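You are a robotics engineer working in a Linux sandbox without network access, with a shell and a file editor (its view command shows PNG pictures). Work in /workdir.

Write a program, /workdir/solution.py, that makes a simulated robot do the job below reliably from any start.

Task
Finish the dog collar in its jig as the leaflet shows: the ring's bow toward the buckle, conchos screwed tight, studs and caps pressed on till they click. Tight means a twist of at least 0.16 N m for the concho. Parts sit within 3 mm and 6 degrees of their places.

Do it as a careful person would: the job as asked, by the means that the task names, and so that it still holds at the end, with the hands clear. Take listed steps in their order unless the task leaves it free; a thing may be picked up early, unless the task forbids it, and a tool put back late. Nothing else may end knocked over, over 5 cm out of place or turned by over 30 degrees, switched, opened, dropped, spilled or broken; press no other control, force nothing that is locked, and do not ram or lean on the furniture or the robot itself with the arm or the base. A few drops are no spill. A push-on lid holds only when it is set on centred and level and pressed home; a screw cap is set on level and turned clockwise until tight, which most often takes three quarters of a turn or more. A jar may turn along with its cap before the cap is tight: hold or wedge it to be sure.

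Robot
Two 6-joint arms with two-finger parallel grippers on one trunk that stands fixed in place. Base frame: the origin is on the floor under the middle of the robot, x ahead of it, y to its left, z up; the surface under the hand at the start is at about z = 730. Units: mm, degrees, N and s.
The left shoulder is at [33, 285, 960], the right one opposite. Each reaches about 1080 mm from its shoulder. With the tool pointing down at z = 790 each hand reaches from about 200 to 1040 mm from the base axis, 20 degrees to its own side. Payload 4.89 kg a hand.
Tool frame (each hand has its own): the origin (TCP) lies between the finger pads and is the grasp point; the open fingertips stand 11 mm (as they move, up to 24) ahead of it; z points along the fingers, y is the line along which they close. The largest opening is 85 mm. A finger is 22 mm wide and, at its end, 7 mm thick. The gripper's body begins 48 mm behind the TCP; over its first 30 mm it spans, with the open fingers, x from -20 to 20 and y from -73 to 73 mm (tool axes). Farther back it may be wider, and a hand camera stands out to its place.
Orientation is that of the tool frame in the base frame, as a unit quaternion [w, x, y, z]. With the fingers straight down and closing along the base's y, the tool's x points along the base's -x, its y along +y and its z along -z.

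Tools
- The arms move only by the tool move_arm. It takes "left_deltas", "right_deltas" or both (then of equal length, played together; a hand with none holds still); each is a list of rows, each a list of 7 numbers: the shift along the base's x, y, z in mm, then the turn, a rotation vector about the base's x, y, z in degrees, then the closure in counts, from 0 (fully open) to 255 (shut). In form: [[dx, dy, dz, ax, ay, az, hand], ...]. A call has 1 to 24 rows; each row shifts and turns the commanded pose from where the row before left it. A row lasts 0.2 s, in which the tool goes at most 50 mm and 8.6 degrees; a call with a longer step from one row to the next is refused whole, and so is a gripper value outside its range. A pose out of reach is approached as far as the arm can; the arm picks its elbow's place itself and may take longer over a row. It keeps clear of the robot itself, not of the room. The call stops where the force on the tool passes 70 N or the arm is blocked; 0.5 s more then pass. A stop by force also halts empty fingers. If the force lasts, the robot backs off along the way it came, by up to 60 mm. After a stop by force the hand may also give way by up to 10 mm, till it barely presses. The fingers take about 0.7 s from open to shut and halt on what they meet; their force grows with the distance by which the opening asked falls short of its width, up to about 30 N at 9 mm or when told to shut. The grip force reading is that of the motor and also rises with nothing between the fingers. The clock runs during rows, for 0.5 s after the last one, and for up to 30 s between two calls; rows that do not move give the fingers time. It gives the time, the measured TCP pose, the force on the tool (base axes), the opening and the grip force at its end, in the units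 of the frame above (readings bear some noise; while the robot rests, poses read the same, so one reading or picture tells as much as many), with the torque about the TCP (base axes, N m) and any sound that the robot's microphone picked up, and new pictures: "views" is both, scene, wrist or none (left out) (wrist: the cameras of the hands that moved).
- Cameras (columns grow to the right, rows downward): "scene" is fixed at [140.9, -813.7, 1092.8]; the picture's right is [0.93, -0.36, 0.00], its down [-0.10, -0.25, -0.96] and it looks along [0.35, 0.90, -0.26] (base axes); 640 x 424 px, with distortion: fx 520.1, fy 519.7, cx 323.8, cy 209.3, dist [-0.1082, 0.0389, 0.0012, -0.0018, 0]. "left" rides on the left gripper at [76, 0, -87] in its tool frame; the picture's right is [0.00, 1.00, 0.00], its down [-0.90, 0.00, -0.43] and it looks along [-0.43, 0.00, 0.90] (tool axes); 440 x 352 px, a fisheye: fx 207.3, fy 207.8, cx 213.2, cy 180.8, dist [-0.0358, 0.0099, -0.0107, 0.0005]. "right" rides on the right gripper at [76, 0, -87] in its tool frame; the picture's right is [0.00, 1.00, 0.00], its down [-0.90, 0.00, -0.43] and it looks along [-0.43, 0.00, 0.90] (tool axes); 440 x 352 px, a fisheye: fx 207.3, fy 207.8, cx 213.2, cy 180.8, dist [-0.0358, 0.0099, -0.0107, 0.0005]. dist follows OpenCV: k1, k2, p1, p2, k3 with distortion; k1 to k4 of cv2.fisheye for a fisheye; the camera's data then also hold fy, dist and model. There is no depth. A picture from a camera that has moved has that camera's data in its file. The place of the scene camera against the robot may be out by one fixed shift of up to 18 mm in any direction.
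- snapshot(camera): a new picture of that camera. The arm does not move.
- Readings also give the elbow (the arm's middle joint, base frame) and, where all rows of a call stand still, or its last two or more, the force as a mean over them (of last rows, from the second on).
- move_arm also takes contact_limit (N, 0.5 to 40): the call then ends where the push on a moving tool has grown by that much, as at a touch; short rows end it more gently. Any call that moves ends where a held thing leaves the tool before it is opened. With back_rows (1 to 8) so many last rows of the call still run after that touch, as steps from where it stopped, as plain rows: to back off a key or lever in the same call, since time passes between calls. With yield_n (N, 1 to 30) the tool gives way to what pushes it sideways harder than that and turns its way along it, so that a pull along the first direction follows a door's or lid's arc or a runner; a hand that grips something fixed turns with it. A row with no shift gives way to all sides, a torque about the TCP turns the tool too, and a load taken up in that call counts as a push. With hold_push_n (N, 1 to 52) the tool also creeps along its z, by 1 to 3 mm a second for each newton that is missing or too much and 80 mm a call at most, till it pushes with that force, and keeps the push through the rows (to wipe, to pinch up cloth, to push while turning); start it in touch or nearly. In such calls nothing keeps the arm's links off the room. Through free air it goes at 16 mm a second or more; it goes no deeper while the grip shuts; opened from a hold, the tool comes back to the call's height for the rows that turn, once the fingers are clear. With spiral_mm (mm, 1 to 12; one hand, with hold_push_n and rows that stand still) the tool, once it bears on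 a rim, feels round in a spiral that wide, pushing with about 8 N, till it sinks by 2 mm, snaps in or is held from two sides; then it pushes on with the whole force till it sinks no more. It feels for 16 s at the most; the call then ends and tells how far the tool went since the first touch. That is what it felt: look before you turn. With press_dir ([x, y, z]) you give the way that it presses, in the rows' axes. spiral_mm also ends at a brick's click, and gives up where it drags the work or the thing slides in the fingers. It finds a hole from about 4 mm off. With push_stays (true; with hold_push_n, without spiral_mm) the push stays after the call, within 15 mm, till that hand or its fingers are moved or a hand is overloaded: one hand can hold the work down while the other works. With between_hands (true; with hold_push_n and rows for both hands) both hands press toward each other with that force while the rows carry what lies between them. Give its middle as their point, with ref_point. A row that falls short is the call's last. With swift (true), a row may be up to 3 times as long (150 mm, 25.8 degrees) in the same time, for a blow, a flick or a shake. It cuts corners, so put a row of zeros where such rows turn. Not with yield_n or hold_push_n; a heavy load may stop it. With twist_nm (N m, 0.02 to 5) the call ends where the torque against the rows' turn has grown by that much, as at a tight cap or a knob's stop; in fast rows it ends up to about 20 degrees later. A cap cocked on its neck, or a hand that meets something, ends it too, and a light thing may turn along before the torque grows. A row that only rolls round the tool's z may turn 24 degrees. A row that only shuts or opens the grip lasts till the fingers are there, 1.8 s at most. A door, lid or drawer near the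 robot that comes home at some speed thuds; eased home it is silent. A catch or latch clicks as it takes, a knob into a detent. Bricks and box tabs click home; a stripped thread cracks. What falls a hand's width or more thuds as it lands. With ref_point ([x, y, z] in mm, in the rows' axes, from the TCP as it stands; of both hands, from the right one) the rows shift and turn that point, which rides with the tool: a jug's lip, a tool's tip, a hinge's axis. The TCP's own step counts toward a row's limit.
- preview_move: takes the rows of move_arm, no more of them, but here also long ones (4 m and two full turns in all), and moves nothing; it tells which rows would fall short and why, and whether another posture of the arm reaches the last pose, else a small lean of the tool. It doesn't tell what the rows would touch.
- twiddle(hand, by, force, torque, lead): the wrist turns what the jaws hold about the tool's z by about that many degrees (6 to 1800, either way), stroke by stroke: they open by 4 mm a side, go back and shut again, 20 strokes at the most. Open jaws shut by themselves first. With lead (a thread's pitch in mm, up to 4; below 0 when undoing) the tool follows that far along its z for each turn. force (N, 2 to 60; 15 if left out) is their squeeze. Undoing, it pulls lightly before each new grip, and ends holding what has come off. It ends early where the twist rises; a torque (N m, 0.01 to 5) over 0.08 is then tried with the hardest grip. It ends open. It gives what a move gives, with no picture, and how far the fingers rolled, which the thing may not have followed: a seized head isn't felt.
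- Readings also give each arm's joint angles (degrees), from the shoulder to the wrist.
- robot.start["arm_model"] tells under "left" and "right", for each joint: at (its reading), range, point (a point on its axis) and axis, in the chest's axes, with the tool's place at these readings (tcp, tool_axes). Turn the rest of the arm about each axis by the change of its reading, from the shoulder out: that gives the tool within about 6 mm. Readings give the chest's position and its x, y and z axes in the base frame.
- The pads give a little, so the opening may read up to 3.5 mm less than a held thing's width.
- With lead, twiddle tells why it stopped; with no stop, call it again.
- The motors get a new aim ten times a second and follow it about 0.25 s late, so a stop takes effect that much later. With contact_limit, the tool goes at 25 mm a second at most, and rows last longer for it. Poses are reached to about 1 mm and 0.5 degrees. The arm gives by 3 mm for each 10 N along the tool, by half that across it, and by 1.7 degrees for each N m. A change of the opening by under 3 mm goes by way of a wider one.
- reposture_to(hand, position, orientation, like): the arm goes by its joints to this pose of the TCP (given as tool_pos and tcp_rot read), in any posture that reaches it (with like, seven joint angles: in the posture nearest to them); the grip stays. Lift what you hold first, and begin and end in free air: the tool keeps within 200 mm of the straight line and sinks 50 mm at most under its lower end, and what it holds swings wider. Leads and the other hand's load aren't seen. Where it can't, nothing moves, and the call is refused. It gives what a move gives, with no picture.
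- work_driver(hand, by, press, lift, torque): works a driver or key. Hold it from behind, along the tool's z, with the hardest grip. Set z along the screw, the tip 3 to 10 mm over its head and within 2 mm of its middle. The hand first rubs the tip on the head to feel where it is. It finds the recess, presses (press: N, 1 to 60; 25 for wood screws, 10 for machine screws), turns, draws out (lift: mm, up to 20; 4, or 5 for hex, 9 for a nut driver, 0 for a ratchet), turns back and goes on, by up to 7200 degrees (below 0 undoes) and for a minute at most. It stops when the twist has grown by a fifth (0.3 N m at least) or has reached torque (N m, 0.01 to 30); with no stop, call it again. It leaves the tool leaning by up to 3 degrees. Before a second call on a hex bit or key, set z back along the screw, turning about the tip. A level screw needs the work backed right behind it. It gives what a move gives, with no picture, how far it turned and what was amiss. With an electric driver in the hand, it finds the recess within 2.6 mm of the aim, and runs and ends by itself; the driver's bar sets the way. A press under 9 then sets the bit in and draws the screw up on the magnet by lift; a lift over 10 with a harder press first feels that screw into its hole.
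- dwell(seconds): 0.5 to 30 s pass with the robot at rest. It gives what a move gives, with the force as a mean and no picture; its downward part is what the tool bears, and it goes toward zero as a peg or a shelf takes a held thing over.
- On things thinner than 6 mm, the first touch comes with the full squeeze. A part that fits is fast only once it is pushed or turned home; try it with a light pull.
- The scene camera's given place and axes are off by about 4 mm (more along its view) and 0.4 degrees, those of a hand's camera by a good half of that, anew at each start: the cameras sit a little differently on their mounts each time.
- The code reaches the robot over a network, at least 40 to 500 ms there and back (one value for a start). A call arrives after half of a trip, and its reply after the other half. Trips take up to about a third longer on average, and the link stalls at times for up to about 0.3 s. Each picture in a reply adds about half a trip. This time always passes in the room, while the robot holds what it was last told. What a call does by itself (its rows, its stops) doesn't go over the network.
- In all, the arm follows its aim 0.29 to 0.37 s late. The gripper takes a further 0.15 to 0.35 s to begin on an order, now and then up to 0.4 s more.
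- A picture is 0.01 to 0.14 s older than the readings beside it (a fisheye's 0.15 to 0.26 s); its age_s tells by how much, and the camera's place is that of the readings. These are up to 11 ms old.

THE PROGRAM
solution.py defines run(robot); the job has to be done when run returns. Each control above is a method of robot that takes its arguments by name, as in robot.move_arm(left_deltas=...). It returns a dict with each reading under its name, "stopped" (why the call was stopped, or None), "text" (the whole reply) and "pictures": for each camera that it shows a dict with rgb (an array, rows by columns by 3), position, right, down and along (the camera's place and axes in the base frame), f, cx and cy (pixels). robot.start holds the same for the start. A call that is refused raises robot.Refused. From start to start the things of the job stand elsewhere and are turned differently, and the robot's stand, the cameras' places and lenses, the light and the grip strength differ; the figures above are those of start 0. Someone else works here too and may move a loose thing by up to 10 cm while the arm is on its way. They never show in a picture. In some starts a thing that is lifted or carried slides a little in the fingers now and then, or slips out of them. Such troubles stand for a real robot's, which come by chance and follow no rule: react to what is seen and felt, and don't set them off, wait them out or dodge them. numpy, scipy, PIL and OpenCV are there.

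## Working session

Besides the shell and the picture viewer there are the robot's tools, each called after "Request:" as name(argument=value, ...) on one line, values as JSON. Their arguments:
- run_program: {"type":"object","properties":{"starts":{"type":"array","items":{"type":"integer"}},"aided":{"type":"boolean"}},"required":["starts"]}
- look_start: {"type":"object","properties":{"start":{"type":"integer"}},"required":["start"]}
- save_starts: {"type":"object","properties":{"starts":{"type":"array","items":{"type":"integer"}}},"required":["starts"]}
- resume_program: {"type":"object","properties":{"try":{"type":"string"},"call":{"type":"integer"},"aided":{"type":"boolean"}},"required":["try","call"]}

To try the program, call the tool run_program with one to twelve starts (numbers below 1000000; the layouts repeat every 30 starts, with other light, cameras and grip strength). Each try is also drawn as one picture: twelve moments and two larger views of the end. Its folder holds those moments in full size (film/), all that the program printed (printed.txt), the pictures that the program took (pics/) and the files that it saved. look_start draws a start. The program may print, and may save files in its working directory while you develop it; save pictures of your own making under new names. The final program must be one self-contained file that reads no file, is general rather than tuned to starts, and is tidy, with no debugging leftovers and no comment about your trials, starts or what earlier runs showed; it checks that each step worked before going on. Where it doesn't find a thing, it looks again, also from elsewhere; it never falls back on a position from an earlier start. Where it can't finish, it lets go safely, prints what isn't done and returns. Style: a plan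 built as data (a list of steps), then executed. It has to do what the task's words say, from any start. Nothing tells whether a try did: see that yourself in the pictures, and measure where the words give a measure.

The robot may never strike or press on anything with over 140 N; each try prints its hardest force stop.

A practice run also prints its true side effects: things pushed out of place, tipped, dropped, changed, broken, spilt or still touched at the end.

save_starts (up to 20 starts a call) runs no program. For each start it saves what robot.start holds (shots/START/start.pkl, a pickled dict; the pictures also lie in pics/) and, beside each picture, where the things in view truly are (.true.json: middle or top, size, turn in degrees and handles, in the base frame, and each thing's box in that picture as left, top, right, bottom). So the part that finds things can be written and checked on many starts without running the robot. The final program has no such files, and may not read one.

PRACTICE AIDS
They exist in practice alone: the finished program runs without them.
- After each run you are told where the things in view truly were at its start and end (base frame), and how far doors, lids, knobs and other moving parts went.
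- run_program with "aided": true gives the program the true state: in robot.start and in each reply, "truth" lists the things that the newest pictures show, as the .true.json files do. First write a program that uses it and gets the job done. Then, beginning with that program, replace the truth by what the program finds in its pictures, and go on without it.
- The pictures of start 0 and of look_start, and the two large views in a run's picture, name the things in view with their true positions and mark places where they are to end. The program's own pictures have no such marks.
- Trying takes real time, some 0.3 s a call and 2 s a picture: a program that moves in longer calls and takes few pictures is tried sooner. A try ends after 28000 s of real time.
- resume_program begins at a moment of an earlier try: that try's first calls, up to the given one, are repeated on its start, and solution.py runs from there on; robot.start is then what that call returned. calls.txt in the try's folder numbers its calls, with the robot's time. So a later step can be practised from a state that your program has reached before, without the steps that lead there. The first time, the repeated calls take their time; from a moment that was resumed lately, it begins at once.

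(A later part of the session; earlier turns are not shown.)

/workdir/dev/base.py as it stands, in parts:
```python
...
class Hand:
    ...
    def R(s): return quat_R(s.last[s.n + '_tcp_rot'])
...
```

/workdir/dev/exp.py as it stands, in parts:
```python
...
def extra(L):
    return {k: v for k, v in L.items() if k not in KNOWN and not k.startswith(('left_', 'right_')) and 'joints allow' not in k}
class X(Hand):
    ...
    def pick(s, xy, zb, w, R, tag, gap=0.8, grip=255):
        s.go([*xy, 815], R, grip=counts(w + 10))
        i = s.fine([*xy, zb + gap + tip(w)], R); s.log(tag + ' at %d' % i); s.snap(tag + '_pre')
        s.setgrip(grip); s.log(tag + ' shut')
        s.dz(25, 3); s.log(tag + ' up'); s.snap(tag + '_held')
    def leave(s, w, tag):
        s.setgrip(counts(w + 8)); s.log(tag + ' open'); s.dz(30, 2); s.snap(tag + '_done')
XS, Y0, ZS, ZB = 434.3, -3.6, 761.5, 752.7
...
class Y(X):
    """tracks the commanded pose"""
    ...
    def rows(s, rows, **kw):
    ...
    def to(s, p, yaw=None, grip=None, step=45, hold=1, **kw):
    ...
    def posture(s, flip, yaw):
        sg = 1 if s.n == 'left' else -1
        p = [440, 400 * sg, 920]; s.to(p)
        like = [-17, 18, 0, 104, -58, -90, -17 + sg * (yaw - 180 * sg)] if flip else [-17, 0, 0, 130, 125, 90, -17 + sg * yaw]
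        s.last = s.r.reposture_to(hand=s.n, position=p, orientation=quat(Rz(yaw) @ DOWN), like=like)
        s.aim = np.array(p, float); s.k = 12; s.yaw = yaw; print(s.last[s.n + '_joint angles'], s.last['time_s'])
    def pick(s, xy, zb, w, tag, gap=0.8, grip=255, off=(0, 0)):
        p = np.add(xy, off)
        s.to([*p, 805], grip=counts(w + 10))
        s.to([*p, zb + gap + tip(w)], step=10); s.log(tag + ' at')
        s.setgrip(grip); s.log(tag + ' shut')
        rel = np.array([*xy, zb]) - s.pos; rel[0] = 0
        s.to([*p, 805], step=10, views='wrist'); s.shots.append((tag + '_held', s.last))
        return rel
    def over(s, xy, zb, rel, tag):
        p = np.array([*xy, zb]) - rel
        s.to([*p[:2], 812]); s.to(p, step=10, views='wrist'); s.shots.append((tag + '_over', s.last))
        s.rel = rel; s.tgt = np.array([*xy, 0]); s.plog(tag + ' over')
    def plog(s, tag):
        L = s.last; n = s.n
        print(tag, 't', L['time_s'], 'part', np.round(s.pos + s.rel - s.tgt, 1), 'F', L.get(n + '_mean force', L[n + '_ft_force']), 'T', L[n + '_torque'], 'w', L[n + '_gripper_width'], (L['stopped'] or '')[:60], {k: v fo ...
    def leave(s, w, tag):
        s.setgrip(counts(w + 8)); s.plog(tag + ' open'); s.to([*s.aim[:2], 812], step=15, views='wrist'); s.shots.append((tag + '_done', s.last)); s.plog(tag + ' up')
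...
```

```bash
cd /workdir; cut -c1-200 runs/013_start9/printed.txt
```

```text
ros at t 13.2 pos [389.8, -104.1, 776.4] F [0.7, -0.4, -0.3] T [-0.02, -0.05, -0.02] w 43.6 g 0.0  {}
ros shut t 14.8 pos [389.8, -104.0, 776.4] F [0.08, -0.11, 0.04] T [0.03, 0.02, 0.0] w 33.4 g 21.0  {}
ros over t 19.5 part [  0.   -0.2 772.6] F [0.2, 0.0, 0.5] T [-0.02, -0.02, -0.01] w 33.4  {}
ros (0, 0) from [  0.3  -0.2 771.4] t 23.8 part [ -0.2   0.  762.3] F [0.54, 0.43, -0.37] T [-0.01, 0.0, 0.03] w 33.4  {}
ros [0.7 0. ] from [  0.   -0.2 771.6] t 29.2 part [  0.8  -0.6 762.1] F [-0.15, 0.06, -0.03] T [0.03, 0.01, 0.0] w 33.4  {}
ros [-0.7  0. ] from [ -1.1   0.4 771. ] t 33.5 part [ -0.7   0.5 768.3] F [1.9, -0.6, 1.0] T [0.0, -0.05, 0.0] w 33.4 stopped in row 6 (left hand): the force on the tool changed  {}
ros [0.  0.7] from [ -0.6   1.4 772.5] t 38.7 part [ -0.2  -0.2 762.8] F [0.19, 0.6, -0.16] T [0.01, 0.01, 0.01] w 33.4  {}
ros [ 0.  -0.7] from [ -0.5  -1.1 771.7] t 43.0 part [  0.2  -0.6 768.2] F [0.1, 0.7, 0.5] T [0.05, 0.01, -0.01] w 33.4 stopped in row 5 (left hand): the force on the tool changed  {}
ros [1.2 0. ] from [  1.5   0.2 771.4] t 47.2 part [  1.5   0.  768.3] F [0.6, 0.3, 1.0] T [-0.02, -0.02, -0.01] w 33.4 stopped in row 6 (left hand): the force on the tool changed  {}
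ros [-1.2  0. ] from [ -1.3  -0.5 772.4] t 51.6 part [ -0.3   0.4 767.7] F [0.0, 0.8, 0.1] T [-0.03, 0.0, -0.02] w 33.4 stopped in row 7 (left hand): the force on the tool changed  {}
ros [0.  1.2] from [  0.2   1.2 772. ] t 56.9 part [  0.    1.1 763.1] F [0.1, -0.06, -0.21] T [0.02, 0.01, 0.05] w 33.4  {}
ros [ 0.  -1.2] from [ -0.5  -0.4 771.5] t 60.9 part [ -0.1  -1.5 769.4] F [0.1, -0.4, -0.5] T [0.01, 0.02, 0.02] w 33.4 stopped in row 5 (left hand): the force on the tool changed  {}
ros [1.7 0. ] from [  1.5  -0.8 771.4] t 64.8 part [  1.6  -0.5 769.1] F [0.4, 0.3, -0.2] T [-0.02, 0.04, 0.03] w 33.4 stopped in row 5 (left hand): the force on the tool changed  {}
ros [-1.7  0. ] from [ -1.6   0.2 771.2] t 68.7 part [ -1.5  -0.5 769. ] F [-0.5, 0.0, 0.4] T [-0.01, 0.0, 0.0] w 33.4 stopped in row 5 (left hand): the force on the tool changed  {}
ros [0.  1.7] from [  0.2  -0.2 772.1] t 73.9 part [  0.3   1.5 763. ] F [0.36, -0.42, 0.22] T [0.0, 0.02, -0.01] w 33.4  {}
ros [ 0.  -1.7] from [ -0.6  -1.4 771.4] t 77.3 part [ -0.6  -1.3 771.5] F [0.6, 0.7, 0.0] T [-0.05, -0.02, -0.01] w 0.1 stopped in row 2 (left hand): the held thing left the tool;  {}
ros [2.4 0. ] from [  1.6   0.6 771.5] t 81.2 part [  1.6   0.5 769.4] F [-0.1, -0.8, -0.5] T [0.01, 0.0, -0.03] w 0.1 stopped in row 5 (left hand): the force on the tool changed  {}
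ros [-2.4  0. ] from [ -2.3   0.3 771.7] t 84.9 part [ -2.8   0.4 769.5] F [1.0, 0.5, -0.7] T [0.0, 0.0, 0.02] w 0.1 stopped in row 4 (left hand): the force on the tool changed  {}
ros [0.  2.4] from [ -0.3   2.  770.5] t 88.6 part [ -0.4   1.7 769.6] F [0.5, -0.2, 0.7] T [0.01, -0.01, -0.01] w 0.1 stopped in row 4 (left hand): the force on the tool changed  {}
ros [ 0.  -2.4] from [ -0.4  -2.6 771.7] t 92.8 part [ -0.2  -2.9 769.6] F [0.1, 0.3, 0.3] T [0.04, -0.02, 0.02] w 0.1 stopped in row 6 (left hand): the force on the tool changed  {}
ros (0, 0) from [  0.6   0.5 771.5] t 96.6 part [ -0.6   0.7 769.5] F [-0.2, 0.9, 0.5] T [0.0, -0.02, -0.03] w 0.1 stopped in row 4 (left hand): the force on the tool changed  {}
seat t 100.6 part [ -0.4  -0.5 769.3] F [-3.8, 0.9, 14.9] T [0.07, 0.01, 0.0] w 0.1  {}
ros open t 103.0 part [ -0.3  -0.6 769. ] F [-0.12, 0.16, 0.59] T [-0.02, -0.04, 0.02] w 41.7  {}
ros up t 104.4 part [  0.3  -0.6 788.8] F [-1.2, -0.4, 0.5] T [0.02, 0.03, -0.01] w 41.7  {}
concho at t 108.0 pos [319.3, -103.8, 778.5] F [0.6, -0.2, 0.2] T [-0.02, 0.02, -0.03] w 36.3 g 0.2  {}
concho shut t 109.5 pos [319.3, -103.8, 778.5] F [-0.13, -0.04, 0.2] T [-0.03, 0.06, 0.01] w 24.7 g 20.9  {}
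concho over t 114.4 part [ -0.7  -0.4 773.2] F [-0.7, 0.5, 0.2] T [-0.02, -0.01, -0.02] w 24.7  {}
concho (0, 0) from [ -0.7  -0.1 772.1] t 117.1 part [ -0.6  -0.4 771. ] F [-0.5, 0.8, 0.7] T [-0.01, 0.01, 0.0] w 24.7 stopped in row 3 (left hand): the force on the tool changed  {}
concho [0.7 0. ] from [  0.6   0.3 771.1] t 120.7 part [  1.7   0.2 770.6] F [0.9, 0.8, 0.1] T [0.02, -0.06, -0.03] w 24.7 stopped in row 3 (left hand): the force on the tool changed  {}
concho [-0.7  0. ] from [ -0.5   0.4 771.3] t 124.3 part [  0.1   0.6 770.1] F [1.5, -0.3, -0.5] T [-0.02, -0.04, 0.0] w 24.7 stopped in row 4 (left hand): the force on the tool changed  {}
concho [0.  0.7] from [ -0.1   1.4 771.3] t 128.4 part [  0.3   0.7 768. ] F [0.8, -1.0, -1.1] T [0.02, -0.03, -0.02] w 24.7 stopped in row 5 (left hand): the force on the tool changed  {}
concho [ 0.  -0.7] from [  0.4  -0.3 770.8] t 132.6 part [  0.3  -0.5 768.1] F [3.5, -0.7, 0.1] T [0.03, -0.11, 0.01] w 24.7 stopped in row 6 (left hand): the force on the tool changed  {}
concho [1.2 0. ] from [  0.2   0.1 771.3] t 136.7 part [  1.1  -0.2 768.3] F [-0.4, 0.4, -0.3] T [0.02, 0.06, 0.02] w 24.7 stopped in row 6 (left hand): the force on the tool changed  {}
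concho [-1.2  0. ] from [  0.1   0.5 770.5] t 140.5 part [  0.3   0.3 768.7] F [2.8, -0.3, -1.5] T [-0.06, -0.11, 0.0] w 24.7 stopped in row 5 (left hand): the force on the tool changed  {}
concho [0.  1.2] from [  0.4   1.3 770.7] t 144.3 part [  0.4   1.  770.3] F [0.6, -0.1, -0.4] T [-0.01, 0.02, 0.02] w 24.7 stopped in row 4 (left hand): the force on the tool changed  {}
concho [ 0.  -1.2] from [  0.   -0.7 771.6] t 148.1 part [ -0.1  -1.4 770.8] F [-0.2, 0.3, -0.1] T [0.02, -0.01, 0.0] w 24.7 stopped in row 3 (left hand): the force on the tool changed  {}
concho [1.7 0. ] from [  1.6   0.1 771.8] t 151.9 part [  1.6   0.2 770.3] F [-0.4, 0.0, 0.3] T [0.01, -0.01, -0.04] w 24.7 stopped in row 4 (left hand): the force on the tool changed  {}
concho [-1.7  0. ] from [ -2.1   0.4 771.2] t 155.7 part [ -2.1   0.4 771.2] F [-0.3, -1.0, 0.9] T [-0.02, 0.01, -0.01] w 24.7 stopped in row 4 (left hand): the force on the tool changed  {}
concho [0.  1.7] from [  0.3   1.5 772.1] t 159.4 part [ -0.2   1.7 771. ] F [0.4, -0.1, 0.8] T [-0.02, -0.04, 0.0] w 24.7 stopped in row 4 (left hand): the force on the tool changed  {}
concho [ 0.  -1.7] from [ -0.1  -1.7 771.2] t 163.1 part [  0.1  -1.5 770.9] F [0.6, 1.2, 0.6] T [0.01, 0.05, -0.01] w 24.7 stopped in row 4 (left hand): the force on the tool changed  {}
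concho [2.4 0. ] from [  1.6  -0.1 771.6] t 167.1 part [  1.6  -0.2 770.3] F [-1.1, 0.3, 0.6] T [0.02, 0.03, 0.01] w 24.7 stopped in row 5 (left hand): the force on the tool changed  {}
concho [-2.4  0. ] from [ -3.2   0.2 771.5] t 170.6 part [ -3.1   0.2 771.1] F [-0.2, 0.0, 0.0] T [0.0, 0.0, 0.0] w 24.7 stopped in row 3 (left hand): the force on the tool changed  {}
concho [0.  2.4] from [  0.    2.3 771.1] t 174.3 part [  0.    2.2 771. ] F [0.1, -0.3, 0.8] T [0.02, -0.03, -0.03] w 24.7 stopped in row 4 (left hand): the force on the tool changed  {}
concho [ 0.  -2.4] from [  0.   -2.3 771.2] t 177.9 part [  0.2  -2.3 771.1] F [0.1, -0.7, 0.1] T [-0.01, -0.01, 0.0] w 24.7 stopped in row 4 (left hand): the force on the tool changed  {}
concho (0, 0) from [  0.   -0.1 772.1] t 182.0 part [  0.4  -0.2 768.3] F [0.3, -0.7, 0.3] T [0.03, 0.03, 0.01] w 24.7 stopped in row 5 (left hand): the force on the tool changed  {}
seat t 185.4 part [  0.3   0.1 768.2] F [-0.3, 2.9, 4.3] T [0.06, 0.07, 0.04] w 24.7  {}
concho open t 187.6 part [  0.3   0.1 768.3] F [-0.06, 0.12, 0.21] T [0.02, 0.03, -0.03] w 34.1  {}
concho up t 189.1 part [  0.3   0.1 786.2] F [-0.1, -0.4, -0.2] T [0.0, 0.02, -0.04] w 34.1  {}
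keeper at t 193.4 pos [320.3, 176.6, 782.3] F [0.3, 0.1, 0.1] T [0.01, 0.05, -0.03] w 30.8 g 0.0  {}
keeper shut t 195.1 pos [320.3, 176.6, 782.4] F [-0.27, 0.06, 0.16] T [0.02, 0.02, -0.02] w 20.0 g 20.9  {}
keeper over t 200.0 part [ -0.5   0.6 772.4] F [0.4, -1.1, -0.2] T [0.0, 0.02, 0.02] w 20.0  {}
keeper (0, 0) from [ -0.2   0.6 770.4] t 204.1 part [ -0.3   0.2 761.5] F [0.07, 0.19, -0.16] T [0.02, 0.01, 0.03] w 20.0  {}
keeper [0.7 0. ] from [  0.7  -0.2 770.7] t 209.3 part [  0.7   0.1 761.4] F [-0.01, 0.24, -0.09] T [0.03, 0.0, 0.0] w 20.0  {}
keeper [-0.7  0. ] from [ -0.7   0.3 770. ] t 213.5 part [ -0.6  -0.5 767.9] F [1.0, 0.2, 0.9] T [0.02, -0.02, 0.0] w 20.0 stopped in row 5 (left hand): the force on the tool changed  {}
keeper [0.  0.7] from [  0.4   0.5 770.9] t 218.6 part [  0.2   0.2 762.3] F [0.11, -0.21, -0.08] T [-0.02, -0.03, 0.03] w 20.0  {}
keeper [ 0.  -0.7] from [ -0.3  -0.8 770.7] t 222.7 part [ -0.5  -0.9 768.2] F [1.0, 0.3, 0.2] T [0.01, 0.01, 0.0] w 20.0 stopped in row 5 (left hand): the force on the tool changed  {}
keeper [1.2 0. ] from [  1.9  -0.4 769.6] t 226.4 part [  1.1  -0.2 768.3] F [0.2, -0.1, 0.0] T [0.01, 0.02, 0.0] w 20.0 stopped in row 4 (left hand): the force on the tool changed  {}
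keeper [-1.2  0. ] from [ -1.    0.7 770.4] t 230.2 part [ -1.1   0.5 768.6] F [-0.4, -0.1, 0.2] T [-0.02, -0.02, 0.03] w 20.0 stopped in row 4 (left hand): the force on the tool changed  {}
keeper [0.  1.2] from [  0.    1.6 769.6] t 235.3 part [  0.1   1.3 762.4] F [0.09, 0.11, -0.32] T [0.01, -0.03, 0.02] w 20.0  {}
keeper [ 0.  -1.2] from [  0.5  -1.4 770.9] t 239.3 part [ -0.6  -1.2 768.1] F [-0.4, -0.5, 1.0] T [-0.01, 0.03, -0.02] w 20.0 stopped in row 5 (left hand): the force on the tool changed  {}
keeper [1.7 0. ] from [  1.7  -0.8 771.2] t 243.3 part [  1.8   0.2 768.3] F [-0.7, 0.6, 1.3] T [0.02, 0.0, 0.02] w 20.0 stopped in row 5 (left hand): the force on the tool changed  {}
keeper [-1.7  0. ] from [ -1.    1.2 771.4] t 247.1 part [ -2.1   0.2 768.2] F [-0.4, -0.2, 0.6] T [0.0, -0.01, 0.02] w 20.0 stopped in row 5 (left hand): the force on the tool changed  {}
keeper [0.  1.7] from [ -0.4   2.  771.3] t 250.9 part [ -0.7   2.  768.2] F [-0.2, -0.5, -0.2] T [0.0, 0.0, 0.0] w 20.0 stopped in row 4 (left hand): the force on the tool changed  {}
keeper [ 0.  -1.7] from [ -0.4  -1.8 769.7] t 254.7 part [ -0.2  -1.8 768.4] F [0.4, -0.1, 0.5] T [-0.01, -0.02, 0.02] w 20.0 stopped in row 4 (left hand): the force on the tool changed  {}
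keeper [2.4 0. ] from [  2.2  -0.1 770.2] t 258.6 part [  2.   -0.1 768.3] F [-0.8, 0.1, 0.7] T [0.03, 0.04, 0.01] w 20.0 stopped in row 4 (left hand): the force on the tool changed  {}
keeper [-2.4  0. ] from [ -1.7  -0.  771.5] t 262.5 part [ -1.8  -0.  768.3] F [-0.5, 0.1, 0.3] T [0.01, -0.02, 0.01] w 20.0 stopped in row 5 (left hand): the force on the tool changed  {}
keeper [0.  2.4] from [  0.3   2.5 770.7] t 266.3 part [  0.3   2.4 768.3] F [-0.1, -1.0, 0.0] T [0.02, -0.02, -0.02] w 20.0 stopped in row 4 (left hand): the force on the tool changed  {}
keeper [ 0.  -2.4] from [ -0.1  -2.4 771.2] t 270.2 part [  0.1  -2.4 768.4] F [-0.3, 0.2, 1.0] T [-0.01, -0.01, 0.01] w 20.0 stopped in row 5 (left hand): the force on the tool changed  {}
keeper (0, 0) from [  0.7  -0.5 770.4] t 274.4 part [  0.1   0.2 767.9] F [-1.0, 0.0, 1.1] T [-0.01, -0.03, 0.03] w 20.0 stopped in row 6 (left hand): the force on the tool changed  {}
seat t 278.4 part [ -0.1   0.4 762.2] F [0.1, 0.8, -0.1] T [0.0, -0.03, 0.0] w 20.0  {}
keeper open t 280.6 part [ -0.1   0.4 762.3] F [0.16, -0.06, 0.22] T [0.02, 0.0, -0.01] w 28.5  {}
keeper up t 282.0 part [  0.2  -0.2 782.3] F [0.1, -0.4, -0.4] T [0.01, -0.02, 0.02] w 28.5  {}
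```

```bash
cd /workdir; cat dev/base.py dev/exp.py > solution.py; cat >> solution.py <<'E'

def run(robot):
    np.set_printoptions(suppress=True)
    L = Y(robot, 'left'); R = Y(robot, 'right')
    D = np.array([50., -100]); P = D + [XS + .1, Y0 + .5]
    def job(H, tag, xy, w, gap, s, o, top, push, off=(0, 0)):
        rel = H.pick(D + xy, ZB, w, tag, gap=gap, off=off)
        t = P + [0, s]
        H.over(t + o, top + 1.5, rel, tag); H.tgt = np.array([*t, 0]); H.plog(tag + ' from %s' % (o,))
        H.rows([[0] * 6 + [255]] * 3, hold_push_n=push, spiral_mm=4)
        H.plog(tag + ' spiral'); print({k: v for k, v in extra(H.last).items() if k.startswith('stopped')})
        H.leave(w, tag)
    try:
        R.to([*R.aim[:2], 1100]); R.to([450, -480, 1100])
        L.to([*L.aim[:2], 1100]); L.to([400, 100, 1100], yaw=-90); L.to([400, 100, 850])
        rel = L.pick(D + [339.7, 264.3], ZB, 36, 'ring', off=(0, 10))
        L.over(P + [0, 210], ZS + .3, rel, 'ring'); L.leave(36, 'ring')
        job(L, 'keeper', [269.7, 276.4], 20, 4.8, 210, (1.5, 1.5), 769, 6)
        job(L, 'cap', [339.7, 206.4], 12, 2.2, 225.5, (2.2, 0), 769, 14, off=(0, 3.5))
        job(L, 'cap2', [269.7, 206.4], 12, 1, 194.5, (0, -2.2), 769, 14, off=(0, -3.5))
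        for k, (s, o) in enumerate(((100, (2, 0)), (0, (0, 2)), (-100, (-2, -2)))):
            job(L, 'ros%d' % k, [339.7, Y0 - 70 * k], 34, .6, s, o, 770, 6)
        for k, (s, o) in enumerate(((100, (2, 0)), (0, (0, 2)), (-100, (-2, -2)))):
            job(L, 'concho%d' % k, [269.7, Y0 - 70 * k], 26, 1.5, s, o, 771, 8)
        for k, (s, o) in enumerate(((164, (2.2, 0)), (36, (0, 2.2)), (-36, (0, -3)), (-164, (-3, 0)))):
            job(L, 'cone%d' % k, [339.7 - 70 * (k % 2), 136.4 - 70 * (k // 2)], 13, 1, s, o, 766, 12)
        for k, (s, o) in enumerate(((136, (0, 0)), (64, (0, 2.2)), (-64, (2.5, 0)))):
            job(L, 'stone%d' % k, [339.7 - 70 * (k % 2), -213.6 - 70 * (k // 2)], 14, 1, s, o, 766, 12)
        L.to([450, 400, 920])
        R.posture(True, -90)
        job(R, 'stone3', [269.7, -283.6], 14, 1, -136, (0, 0), 766, 12)
        R.to([450, -350, 900])
    finally:
        pickle.dump(X.shots, open('shots.pkl', 'wb'))
E
```

```text
(no output)
```

Request:
run_program(starts=[9])

```text
start 9: the program ran to its end; ended at 457 s after 170 calls; force stops 1, the hardest at 70 N; side effects: none; picture: runs/014_start9/film.png
truly, at the start (base frame, mm): dee ring middle [390.0, 181.0, 755.0], turned -90.0 degrees; ring keeper middle [320.0, 176.0, 757.0], turned -90.0 degrees; leather rosette middle [390.0, -104.0, 754.0], turned -90.0 degrees; leather rosette middle [390.0, -174.0, 754.0], turned -90.0 degrees; leather rosette middle [390.0, -244.0, 754.0], turned -90.0 degrees; rivet cap middle [390.0, 106.0, 757.0], turned -90.0 degrees; rivet cap middle [320.0, 106.0, 757.0], turned -90.0 degrees; cone stud middle [390.0, 36.0, 759.0], turned -90.0 degrees; cone stud middle [320.0, 36.0, 759.0], turned -90.0 degrees; cone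 stud middle [390.0, -34.0, 759.0], turned -90.0 degrees; cone stud middle [320.0, -34.0, 759.0], turned -90.0 degrees; concho middle [320.0, -104.0, 758.0], turned -90.0 degrees; concho middle [320.0, -174.0, 758.0], turned -90.0 degrees; concho middle [320.0, -244.0, 758.0], turned -90.0 degrees; turquoise stud middle [390.0, -314.0, 758.0], turned -90.0 degrees; turquoise stud middle [320.0, -314.0, 758.0], turned -90.0 degrees
truly, at the end (base frame, mm): dee ring middle [484.0, 117.0, 764.0], turned -91.0 degrees; ring keeper middle [481.0, 101.0, 765.0], turned -90.0 degrees; leather rosette middle [385.0, -105.0, 754.0], turned -85.0 degrees; leather rosette middle [526.0, -108.0, 755.0], turned -90.0 degrees; leather rosette middle [433.0, -216.0, 754.0], turned -90.0 degrees; cone stud middle [486.0, 62.0, 768.0], turned -95.0 degrees; cone stud middle [486.0, -65.0, 768.0], turned -97.0 degrees; cone stud middle [480.0, -145.0, 769.0], turned -94.0 degrees; cone stud middle [480.0, -273.0, 768.0], turned -95.0 degrees; concho middle [496.0, -3.0, 767.0], turned -96.0 degrees; concho middle [494.0, -102.0, 767.0], turned -96.0 degrees; concho middle [496.0, -204.0, 767.0], turned -110.0 degrees; turquoise stud middle [481.0, 27.0, 767.0], turned -95.0 degrees; turquoise stud middle [481.0, -45.0, 768.0], turned -100.0 degrees; turquoise stud middle [486.0, -166.0, 767.0], turned -93.0 degrees; turquoise stud middle [483.0, -226.0, 767.0], turned -93.0 degrees
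70 N'}
stone1 up t 394.1 part [ -4.2  -5.5 786.8] F [-0.6, -0.3, -0.7] T [0.0, -0.02, -0.02] w 22.8  {'stops so far': '1, the hardest at 70 N'}
stone2 at t 398.4 pos [389.1, -384.5, 778.7] F [-0.9, 0.0, 0.5] T [0.01, 0.04, -0.05] w 24.8 g 0.2  {'stops so far': '1, the hardest at 70 N'}
stone2 shut t 400.0 pos [385.8, -384.7, 779.3] F [-4.99, 0.66, 1.36] T [0.02, 0.21, 0.01] w 13.5 g 20.7  {'stops so far': '1, the hardest at 70 N'}
stone2 over t 405.3 part [  0.2   1.  767.1] F [0.2, -0.2, -0.1] T [-0.01, -0.04, 0.0] w 13.5  {'stops so far': '1, the hardest at 70 N'}
stone2 from (2.5, 0) t 405.3 part [  2.7   1.  767.1] F [0.2, -0.2, -0.1] T [-0.01, -0.04, 0.0] w 13.5  {'stops so far': '1, the hardest at 70 N'}
stone2 spiral t 412.8 part [ -0.3   1.2 760.9] F [0.77, 1.37, 7.41] T [0.0, 0.0, -0.01] w 13.5 stopped in row 3 (left hand): it sank and bears again, or is {'the left tool went since the first touch': [-2.7, 0.2, -0.2], 'stops so far': '1, the hardest at 70 N'}
{'stopped in row 3 (left hand)': 'it sank and bears again, or is held from two sides; the commanded pose is now the measured one'}
stone2 open t 414.6 part [ -0.4   1.2 761. ] F [0.27, 0.07, 0.35] T [0.0, 0.03, 0.0] w 22.9  {'stops so far': '1, the hardest at 70 N'}
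stone2 up t 416.0 part [ -0.1   0.1 786.4] F [0.1, -0.5, 0.2] T [0.01, 0.01, -0.01] w 22.9  {'stops so far': '1, the hardest at 70 N'}
[-17.6, 16.7, 0.0, 104.8, -58.4, -90.0, -107.6] 426.6
stone3 at t 430.0 pos [318.1, -384.0, 778.3] F [-4.2, 0.1, 3.0] T [0.0, 0.13, 0.03] w 25.8 g 1.8  {'stops so far': '1, the hardest at 70 N'}
stone3 shut t 431.6 pos [316.9, -384.2, 778.7] F [-5.13, -0.72, 1.82] T [-0.02, 0.11, -0.01] w 13.4 g 20.9  {'stops so far': '1, the hardest at 70 N'}
stone3 over t 436.8 part [ -0.7   0.3 767.5] F [1.0, 0.2, -0.3] T [0.01, -0.01, -0.03] w 13.4  {'stops so far': '1, the hardest at 70 N'}
stone3 from (0, 0) t 436.8 part [ -0.7   0.3 767.5] F [1.0, 0.2, -0.3] T [0.01, -0.01, -0.03] w 13.4  {'stops so far': '1, the hardest at 70 N'}
stone3 spiral t 451.9 part [ -2.   12.6 759.6] F [0.23, 0.87, 7.48] T [-0.02, -0.03, -0.02] w 13.4  {'the right tool went since the first touch': [-1.4, 12.1, -5.0], 'stops so far': '1, the hardest at 70 N'}
{}
stone3 open t 453.9 part [ -1.9  12.8 759.7] F [0.06, 0.03, 0.28] T [-0.04, -0.02, -0.01] w 22.8  {'stops so far': '1, the hardest at 70 N'}
stone3 up t 455.3 part [ -2.4  12.5 785. ] F [-0.6, -0.2, 0.0] T [-0.02, 0.01, 0.0] w 22.8  {'stops so far': '1, the hardest at 70 N'}
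```

```bash
cd /workdir; grep -v -E ' (at|up|over) t|^\{\}' runs/014_start9/printed.txt | cut -c1-330
```

```text
ring shut t 14.3 pos [389.2, 173.6, 776.6] F [0.16, 0.12, 0.14] T [0.03, 0.01, 0.01] w 33.5 g 21.0  {}
ring open t 20.9 part [ -0.2  -0.9 761.3] F [0.25, 0.04, -0.28] T [0.0, 0.01, 0.0] w 44.3  {}
keeper shut t 27.5 pos [320.5, 175.9, 782.1] F [-0.08, 0.21, 0.46] T [-0.01, 0.01, 0.03] w 20.4 g 20.3  {}
keeper from (1.5, 1.5) t 32.4 part [  1.8   2.2 770.8] F [0.4, 0.0, 0.3] T [0.02, -0.03, -0.02] w 20.4  {}
keeper spiral t 37.8 part [  0.6   1.  760.7] F [-0.35, 0.2, 4.45] T [-0.03, 0.01, 0.01] w 20.4 stopped in row 3 (left hand): it sank and bears again, or is {'the left tool went since the first touch': [-1.1, -1.0, -7.3]}
{'stopped in row 3 (left hand)': 'it sank and bears again, or is held from two sides; the commanded pose is now the measured one'}
keeper open t 39.5 part [  0.6   1.  760.8] F [0.12, -0.03, 0.03] T [0.02, 0.01, 0.0] w 28.4  {}
cap shut t 46.1 pos [389.8, 110.3, 780.1] F [0.17, 0.06, 0.03] T [-0.01, 0.03, 0.0] w 11.3 g 20.5  {}
cap from (2.2, 0) t 50.8 part [  2.2  -0.6 770.9] F [0.5, -0.5, -0.3] T [0.0, 0.0, 0.01] w 11.3  {}
cap spiral t 56.9 part [  0.1   0.5 762.8] F [-0.02, -0.08, 7.26] T [-0.03, 0.03, -0.01] w 11.3 stopped in row 3 (left hand): it sank and bears again, or is {'the left tool went since the first touch': [-2.3, 1.5, -4.9], 'heard': 'snap'}
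{'stopped in row 3 (left hand)': 'it sank and bears again, or is held from two sides; the commanded pose is now the measured one'}
cap open t 58.3 part [  0.1   0.6 762.8] F [0.09, -0.02, 0.16] T [-0.01, 0.01, 0.01] w 20.9  {}
cap2 shut t 64.9 pos [320.4, 103.7, 778.2] F [-0.86, -0.04, 0.03] T [0.05, 0.02, -0.02] w 11.4 g 21.0  {}
cap2 from (0, -2.2) t 69.8 part [ -0.4  -1.8 769.7] F [-0.1, -0.2, -0.2] T [0.03, -0.04, 0.03] w 11.4  {}
cap2 spiral t 73.8 part [  0.6  -0.7 763.4] F [-0.35, -0.2, 7.01] T [-0.02, 0.0, -0.03] w 11.4 stopped in row 3 (left hand): it sank and bears again, or is {'the left tool went since the first touch': [0.5, 1.5, -4.5], 'heard': 'snap'}
{'stopped in row 3 (left hand)': 'it sank and bears again, or is held from two sides; the commanded pose is now the measured one'}
cap2 open t 75.6 part [  0.6  -0.8 763.4] F [-0.06, -0.08, 0.16] T [0.0, -0.01, 0.0] w 20.0  {}
ros0 shut t 82.3 pos [384.8, -103.9, 781.6] F [-9.42, 1.28, 7.27] T [0.11, 0.24, 0.02] w 11.7 g 20.5  {}
ros0 from (2, 0) t 86.8 part [  1.4  -0.3 771.5] F [0.1, -0.1, 0.1] T [0.01, 0.03, -0.03] w 0.0  {}
ros0 spiral t 92.8 part [ -2.3   0.1 758.5] F [-0.86, 0.47, 4.2] T [0.0, 0.0, -0.05] w 0.0 stopped in row 3 (left hand): it sank and bears again, or is {'the left tool went since the first touch': [-4.0, 0.6, -5.5]}
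{'stopped in row 3 (left hand)': 'it sank and bears again, or is held from two sides; the commanded pose is now the measured one'}
ros0 open t 95.1 part [ -3.5   0.1 759.1] F [-3.09, 0.25, 1.28] T [0.0, 0.02, -0.02] w 45.1  {}
ros1 shut t 102.0 pos [395.3, -172.6, 780.2] F [7.78, 0.62, 4.74] T [0.05, -0.33, 0.02] w 2.8 g 17.0  {}
ros1 from (0, 2) t 106.8 part [  0.9   1.6 770.7] F [0.0, -0.5, -0.8] T [0.02, -0.01, -0.01] w 2.8  {}
ros1 spiral t 123.0 part [  3.3   6.3 764.8] F [0.15, 0.06, 5.73] T [-0.01, 0.01, -0.02] w 2.8 stopped in row 3 (left hand): it sank and bears again, or is {'the left tool went since the first touch': [2.2, 4.5, -5.9]}
{'stopped in row 3 (left hand)': 'it sank and bears again, or is held from two sides; the commanded pose is now the measured one'}
ros1 open t 124.8 part [  3.4   6.3 764.8] F [0.06, 0.0, -0.05] T [-0.01, 0.03, 0.01] w 41.9  {}
ros2 shut t 131.3 pos [388.0, -244.6, 783.2] F [-4.26, 0.75, 8.31] T [0.02, 0.35, -0.03] w 15.4 g 20.4  {}
ros2 from (-2, -2) t 136.0 part [-13.1  -9.6 782.4] F [0.3, 3.4, 22.0] T [0.12, 0.04, 0.02] w 3.2  {'stops so far': '1, the hardest at 70 N'}
ros2 spiral t 153.1 part [-12.8  -9.8 781.5] F [0.03, 0.07, 6.2] T [0.13, 0.04, 0.02] w 3.0  {'the left tool went since the first touch': [0.1, -0.2, -0.9], 'stops so far': '1, the hardest at 70 N'}
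ros2 open t 155.3 part [-12.9 -10.  781.6] F [-0.06, -0.07, 0.2] T [0.01, 0.03, 0.02] w 42.2  {'stops so far': '1, the hardest at 70 N'}
concho0 shut t 162.1 pos [316.7, -103.6, 778.6] F [-6.87, -0.15, 1.64] T [-0.04, 0.21, 0.02] w 24.8 g 20.6  {'stops so far': '1, the hardest at 70 N'}
concho0 from (2, 0) t 167.5 part [  2.1  -0.  771.8] F [-0.2, 0.6, -0.5] T [-0.03, 0.0, -0.01] w 24.8  {'stops so far': '1, the hardest at 70 N'}
concho0 spiral t 185.0 part [  6.1  -0.9 764.4] F [0.14, 1.01, 7.52] T [0.11, 0.07, -0.05] w 25.1  {'the left tool went since the first touch': [3.9, -0.9, -6.0], 'stops so far': '1, the hardest at 70 N'}
concho0 open t 187.2 part [  6.1  -1.1 764.7] F [0.17, 0.05, 0.14] T [-0.01, 0.0, 0.01] w 33.9  {'stops so far': '1, the hardest at 70 N'}
concho1 shut t 194.2 pos [315.7, -175.3, 777.0] F [-5.38, 0.24, 1.15] T [0.03, 0.17, 0.01] w 24.9 g 21.1  {'stops so far': '1, the hardest at 70 N'}
concho1 from (0, 2) t 199.1 part [  3.6  -0.7 781.8] F [6.3, 1.7, 18.4] T [0.1, -0.46, 0.03] w 24.9  {'stops so far': '1, the hardest at 70 N'}
concho1 spiral t 203.5 part [  4.3  -0.3 767.9] F [2.08, 0.24, 6.75] T [-0.01, 0.03, -0.01] w 24.9 stopped in row 3 (left hand): it sank and bears again, or is {'the left tool went since the first touch': [0.4, 0.4, -13.7], 'stops so far': '1, the hardest at 70 N'}
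{'stopped in row 3 (left hand)': 'it sank and bears again, or is held from two sides; the commanded pose is now the measured one'}
concho1 open t 205.2 part [  4.3  -0.3 767.9] F [0.19, 0.0, 0.1] T [0.01, 0.01, 0.01] w 34.2  {'stops so far': '1, the hardest at 70 N'}
concho2 shut t 211.9 pos [317.6, -243.6, 778.4] F [-4.46, 0.42, 1.48] T [0.03, 0.13, -0.01] w 25.3 g 20.4  {'stops so far': '1, the hardest at 70 N'}
concho2 from (-2, -2) t 216.9 part [ -1.8  -1.2 771.9] F [-0.1, 0.3, 0.6] T [0.0, -0.01, 0.0] w 25.3  {'stops so far': '1, the hardest at 70 N'}
concho2 spiral t 234.6 part [  0.5  -2.3 764.2] F [0.85, 2.19, 7.31] T [0.13, -0.02, -0.06] w 24.8  {'the left tool went since the first touch': [2.4, -1.0, -6.4], 'stops so far': '1, the hardest at 70 N'}
concho2 open t 236.6 part [  0.2  -2.6 764.7] F [-0.08, -0.21, 0.28] T [-0.03, -0.03, -0.03] w 33.8  {'stops so far': '1, the hardest at 70 N'}
cone0 shut t 243.8 pos [389.6, 35.6, 778.0] F [1.63, -0.1, 0.23] T [-0.04, -0.05, 0.02] w 12.8 g 20.9  {'stops so far': '1, the hardest at 70 N'}
cone0 from (2.2, 0) t 248.5 part [  1.3  -0.2 766.8] F [0.4, 0.0, 0.3] T [-0.01, 0.03, 0.01] w 12.8  {'stops so far': '1, the hardest at 70 N'}
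cone0 spiral t 266.0 part [ -2.6  -1.4 762.3] F [0.7, 1.22, 7.85] T [0.07, -0.06, -0.03] w 12.4  {'the left tool went since the first touch': [-4.0, -1.2, -2.8], 'stops so far': '1, the hardest at 70 N'}
cone0 open t 268.1 part [ -2.5  -1.1 762.3] F [0.13, 0.23, 0.26] T [0.04, 0.03, 0.04] w 21.6  {'stops so far': '1, the hardest at 70 N'}
cone1 shut t 274.8 pos [319.4, 35.7, 778.3] F [1.53, -0.27, 0.07] T [-0.02, -0.08, 0.0] w 12.7 g 20.9  {'stops so far': '1, the hardest at 70 N'}
cone1 from (0, 2.2) t 279.9 part [ -0.    2.  766.2] F [1.1, -0.3, -0.6] T [0.02, -0.03, -0.04] w 12.7  {'stops so far': '1, the hardest at 70 N'}
cone1 spiral t 297.6 part [ -1.1   2.5 761.8] F [-0.01, 1.33, 7.74] T [0.06, -0.07, 0.01] w 12.2  {'the left tool went since the first touch': [0.5, 1.1, -0.6], 'stops so far': '1, the hardest at 70 N'}
cone1 open t 299.4 part [ -1.1   2.5 761.8] F [0.19, 0.19, -0.02] T [0.0, 0.0, -0.01] w 21.4  {'stops so far': '1, the hardest at 70 N'}
cone2 shut t 306.4 pos [389.2, -33.7, 777.4] F [0.13, -0.16, -0.12] T [0.0, 0.0, -0.04] w 12.3 g 21.5  {'stops so far': '1, the hardest at 70 N'}
cone2 from (0, -3) t 311.3 part [  0.3  -3.6 767. ] F [-0.4, 0.6, -0.3] T [-0.01, 0.0, -0.04] w 12.3  {'stops so far': '1, the hardest at 70 N'}
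cone2 spiral t 328.8 part [ -1.6  -0.5 762.4] F [-0.19, -0.31, 8.03] T [0.07, -0.11, 0.02] w 12.3  {'the left tool went since the first touch': [-1.6, 2.9, -2.5], 'stops so far': '1, the hardest at 70 N'}
cone2 open t 330.9 part [ -1.8  -0.7 762.9] F [-0.3, -0.16, 1.18] T [0.01, 0.02, 0.0] w 21.7  {'stops so far': '1, the hardest at 70 N'}
cone3 shut t 337.8 pos [319.2, -32.5, 778.2] F [-0.07, 0.55, 1.4] T [0.03, -0.03, 0.01] w 12.5 g 20.8  {'stops so far': '1, the hardest at 70 N'}
cone3 from (-3, 0) t 343.4 part [ -4.   -0.8 769.2] F [0.2, 0.2, 0.5] T [0.01, 0.0, 0.01] w 12.5  {'stops so far': '1, the hardest at 70 N'}
cone3 spiral t 345.9 part [ -3.4  -1.3 761.8] F [1.19, 0.2, 4.32] T [0.02, -0.12, 0.0] w 12.5 stopped in row 3 (left hand): it sank and bears again, or is {'the left tool went since the first touch': [0.1, -0.2, 0.1], 'heard': 'snap', 'stops so far': '1, the hardest at 70 N'}
{'stopped in row 3 (left hand)': 'it sank and bears again, or is held from two sides; the commanded pose is now the measured one'}
cone3 open t 347.7 part [ -3.4  -1.3 762. ] F [0.52, -0.16, 0.89] T [0.01, -0.01, 0.01] w 22.1  {'stops so far': '1, the hardest at 70 N'}
stone0 shut t 355.0 pos [386.8, -312.5, 779.5] F [-2.96, 0.46, 0.85] T [-0.01, 0.11, 0.0] w 13.1 g 20.8  {'stops so far': '1, the hardest at 70 N'}
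stone0 from (0, 0) t 361.0 part [ -0.1   0.2 768.1] F [0.0, -0.7, 0.6] T [0.05, 0.02, 0.0] w 13.1  {'stops so far': '1, the hardest at 70 N'}
stone0 spiral t 364.0 part [  0.5  -0.4 761.8] F [1.38, -0.81, 5.35] T [-0.01, -0.06, 0.03] w 13.1 stopped in row 3 (left hand): it sank and bears again, or is {'the left tool went since the first touch': [-0.1, -0.1, -1.0], 'heard': 'snap', 'stops so far': '1, the hardest at 70 N'}
{'stopped in row 3 (left hand)': 'it sank and bears again, or is held from two sides; the commanded pose is now the measured one'}
stone0 open t 365.6 part [  0.5  -0.4 761.9] F [-0.04, -0.06, 0.32] T [0.0, -0.01, 0.02] w 22.8  {'stops so far': '1, the hardest at 70 N'}
stone1 shut t 373.3 pos [317.2, -314.4, 778.7] F [-5.6, 0.9, 1.47] T [0.06, 0.15, 0.02] w 13.2 g 21.2  {'stops so far': '1, the hardest at 70 N'}
stone1 from (0, 2.2) t 379.0 part [  0.6   2.1 768.7] F [0.2, -0.2, -0.2] T [0.0, -0.03, 0.01] w 13.2  {'stops so far': '1, the hardest at 70 N'}
stone1 spiral t 391.1 part [ -4.3  -5.8 761.3] F [1.48, -0.33, 7.71] T [0.04, -0.02, 0.0] w 13.2 stopped in row 3 (left hand): it sank and bears again, or is {'the left tool went since the first touch': [-4.7, -7.5, -3.1], 'stops so far': '1, the hardest at 70 N'}
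{'stopped in row 3 (left hand)': 'it sank and bears again, or is held from two sides; the commanded pose is now the measured one'}
stone1 open t 392.7 part [ -4.5  -5.7 760.8] F [-0.62, 0.41, 1.91] T [0.01, -0.02, -0.01] w 22.4  {'stops so far': '1, the hardest at 70 N'}
stone2 shut t 400.0 pos [385.8, -384.7, 779.3] F [-4.99, 0.66, 1.36] T [0.02, 0.21, 0.01] w 13.5 g 20.7  {'stops so far': '1, the hardest at 70 N'}
stone2 from (2.5, 0) t 405.3 part [  2.7   1.  767.1] F [0.2, -0.2, -0.1] T [-0.01, -0.04, 0.0] w 13.5  {'stops so far': '1, the hardest at 70 N'}
stone2 spiral t 412.8 part [ -0.3   1.2 760.9] F [0.77, 1.37, 7.41] T [0.0, 0.0, -0.01] w 13.5 stopped in row 3 (left hand): it sank and bears again, or is {'the left tool went since the first touch': [-2.7, 0.2, -0.2], 'stops so far': '1, the hardest at 70 N'}
{'stopped in row 3 (left hand)': 'it sank and bears again, or is held from two sides; the commanded pose is now the measured one'}
stone2 open t 414.6 part [ -0.4   1.2 761. ] F [0.27, 0.07, 0.35] T [0.0, 0.03, 0.0] w 22.9  {'stops so far': '1, the hardest at 70 N'}
[-17.6, 16.7, 0.0, 104.8, -58.4, -90.0, -107.6] 426.6
stone3 shut t 431.6 pos [316.9, -384.2, 778.7] F [-5.13, -0.72, 1.82] T [-0.02, 0.11, -0.01] w 13.4 g 20.9  {'stops so far': '1, the hardest at 70 N'}
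stone3 from (0, 0) t 436.8 part [ -0.7   0.3 767.5] F [1.0, 0.2, -0.3] T [0.01, -0.01, -0.03] w 13.4  {'stops so far': '1, the hardest at 70 N'}
stone3 spiral t 451.9 part [ -2.   12.6 759.6] F [0.23, 0.87, 7.48] T [-0.02, -0.03, -0.02] w 13.4  {'the right tool went since the first touch': [-1.4, 12.1, -5.0], 'stops so far': '1, the hardest at 70 N'}
stone3 open t 453.9 part [ -1.9  12.8 759.7] F [0.06, 0.03, 0.28] T [-0.04, -0.02, -0.01] w 22.8  {'stops so far': '1, the hardest at 70 N'}
```

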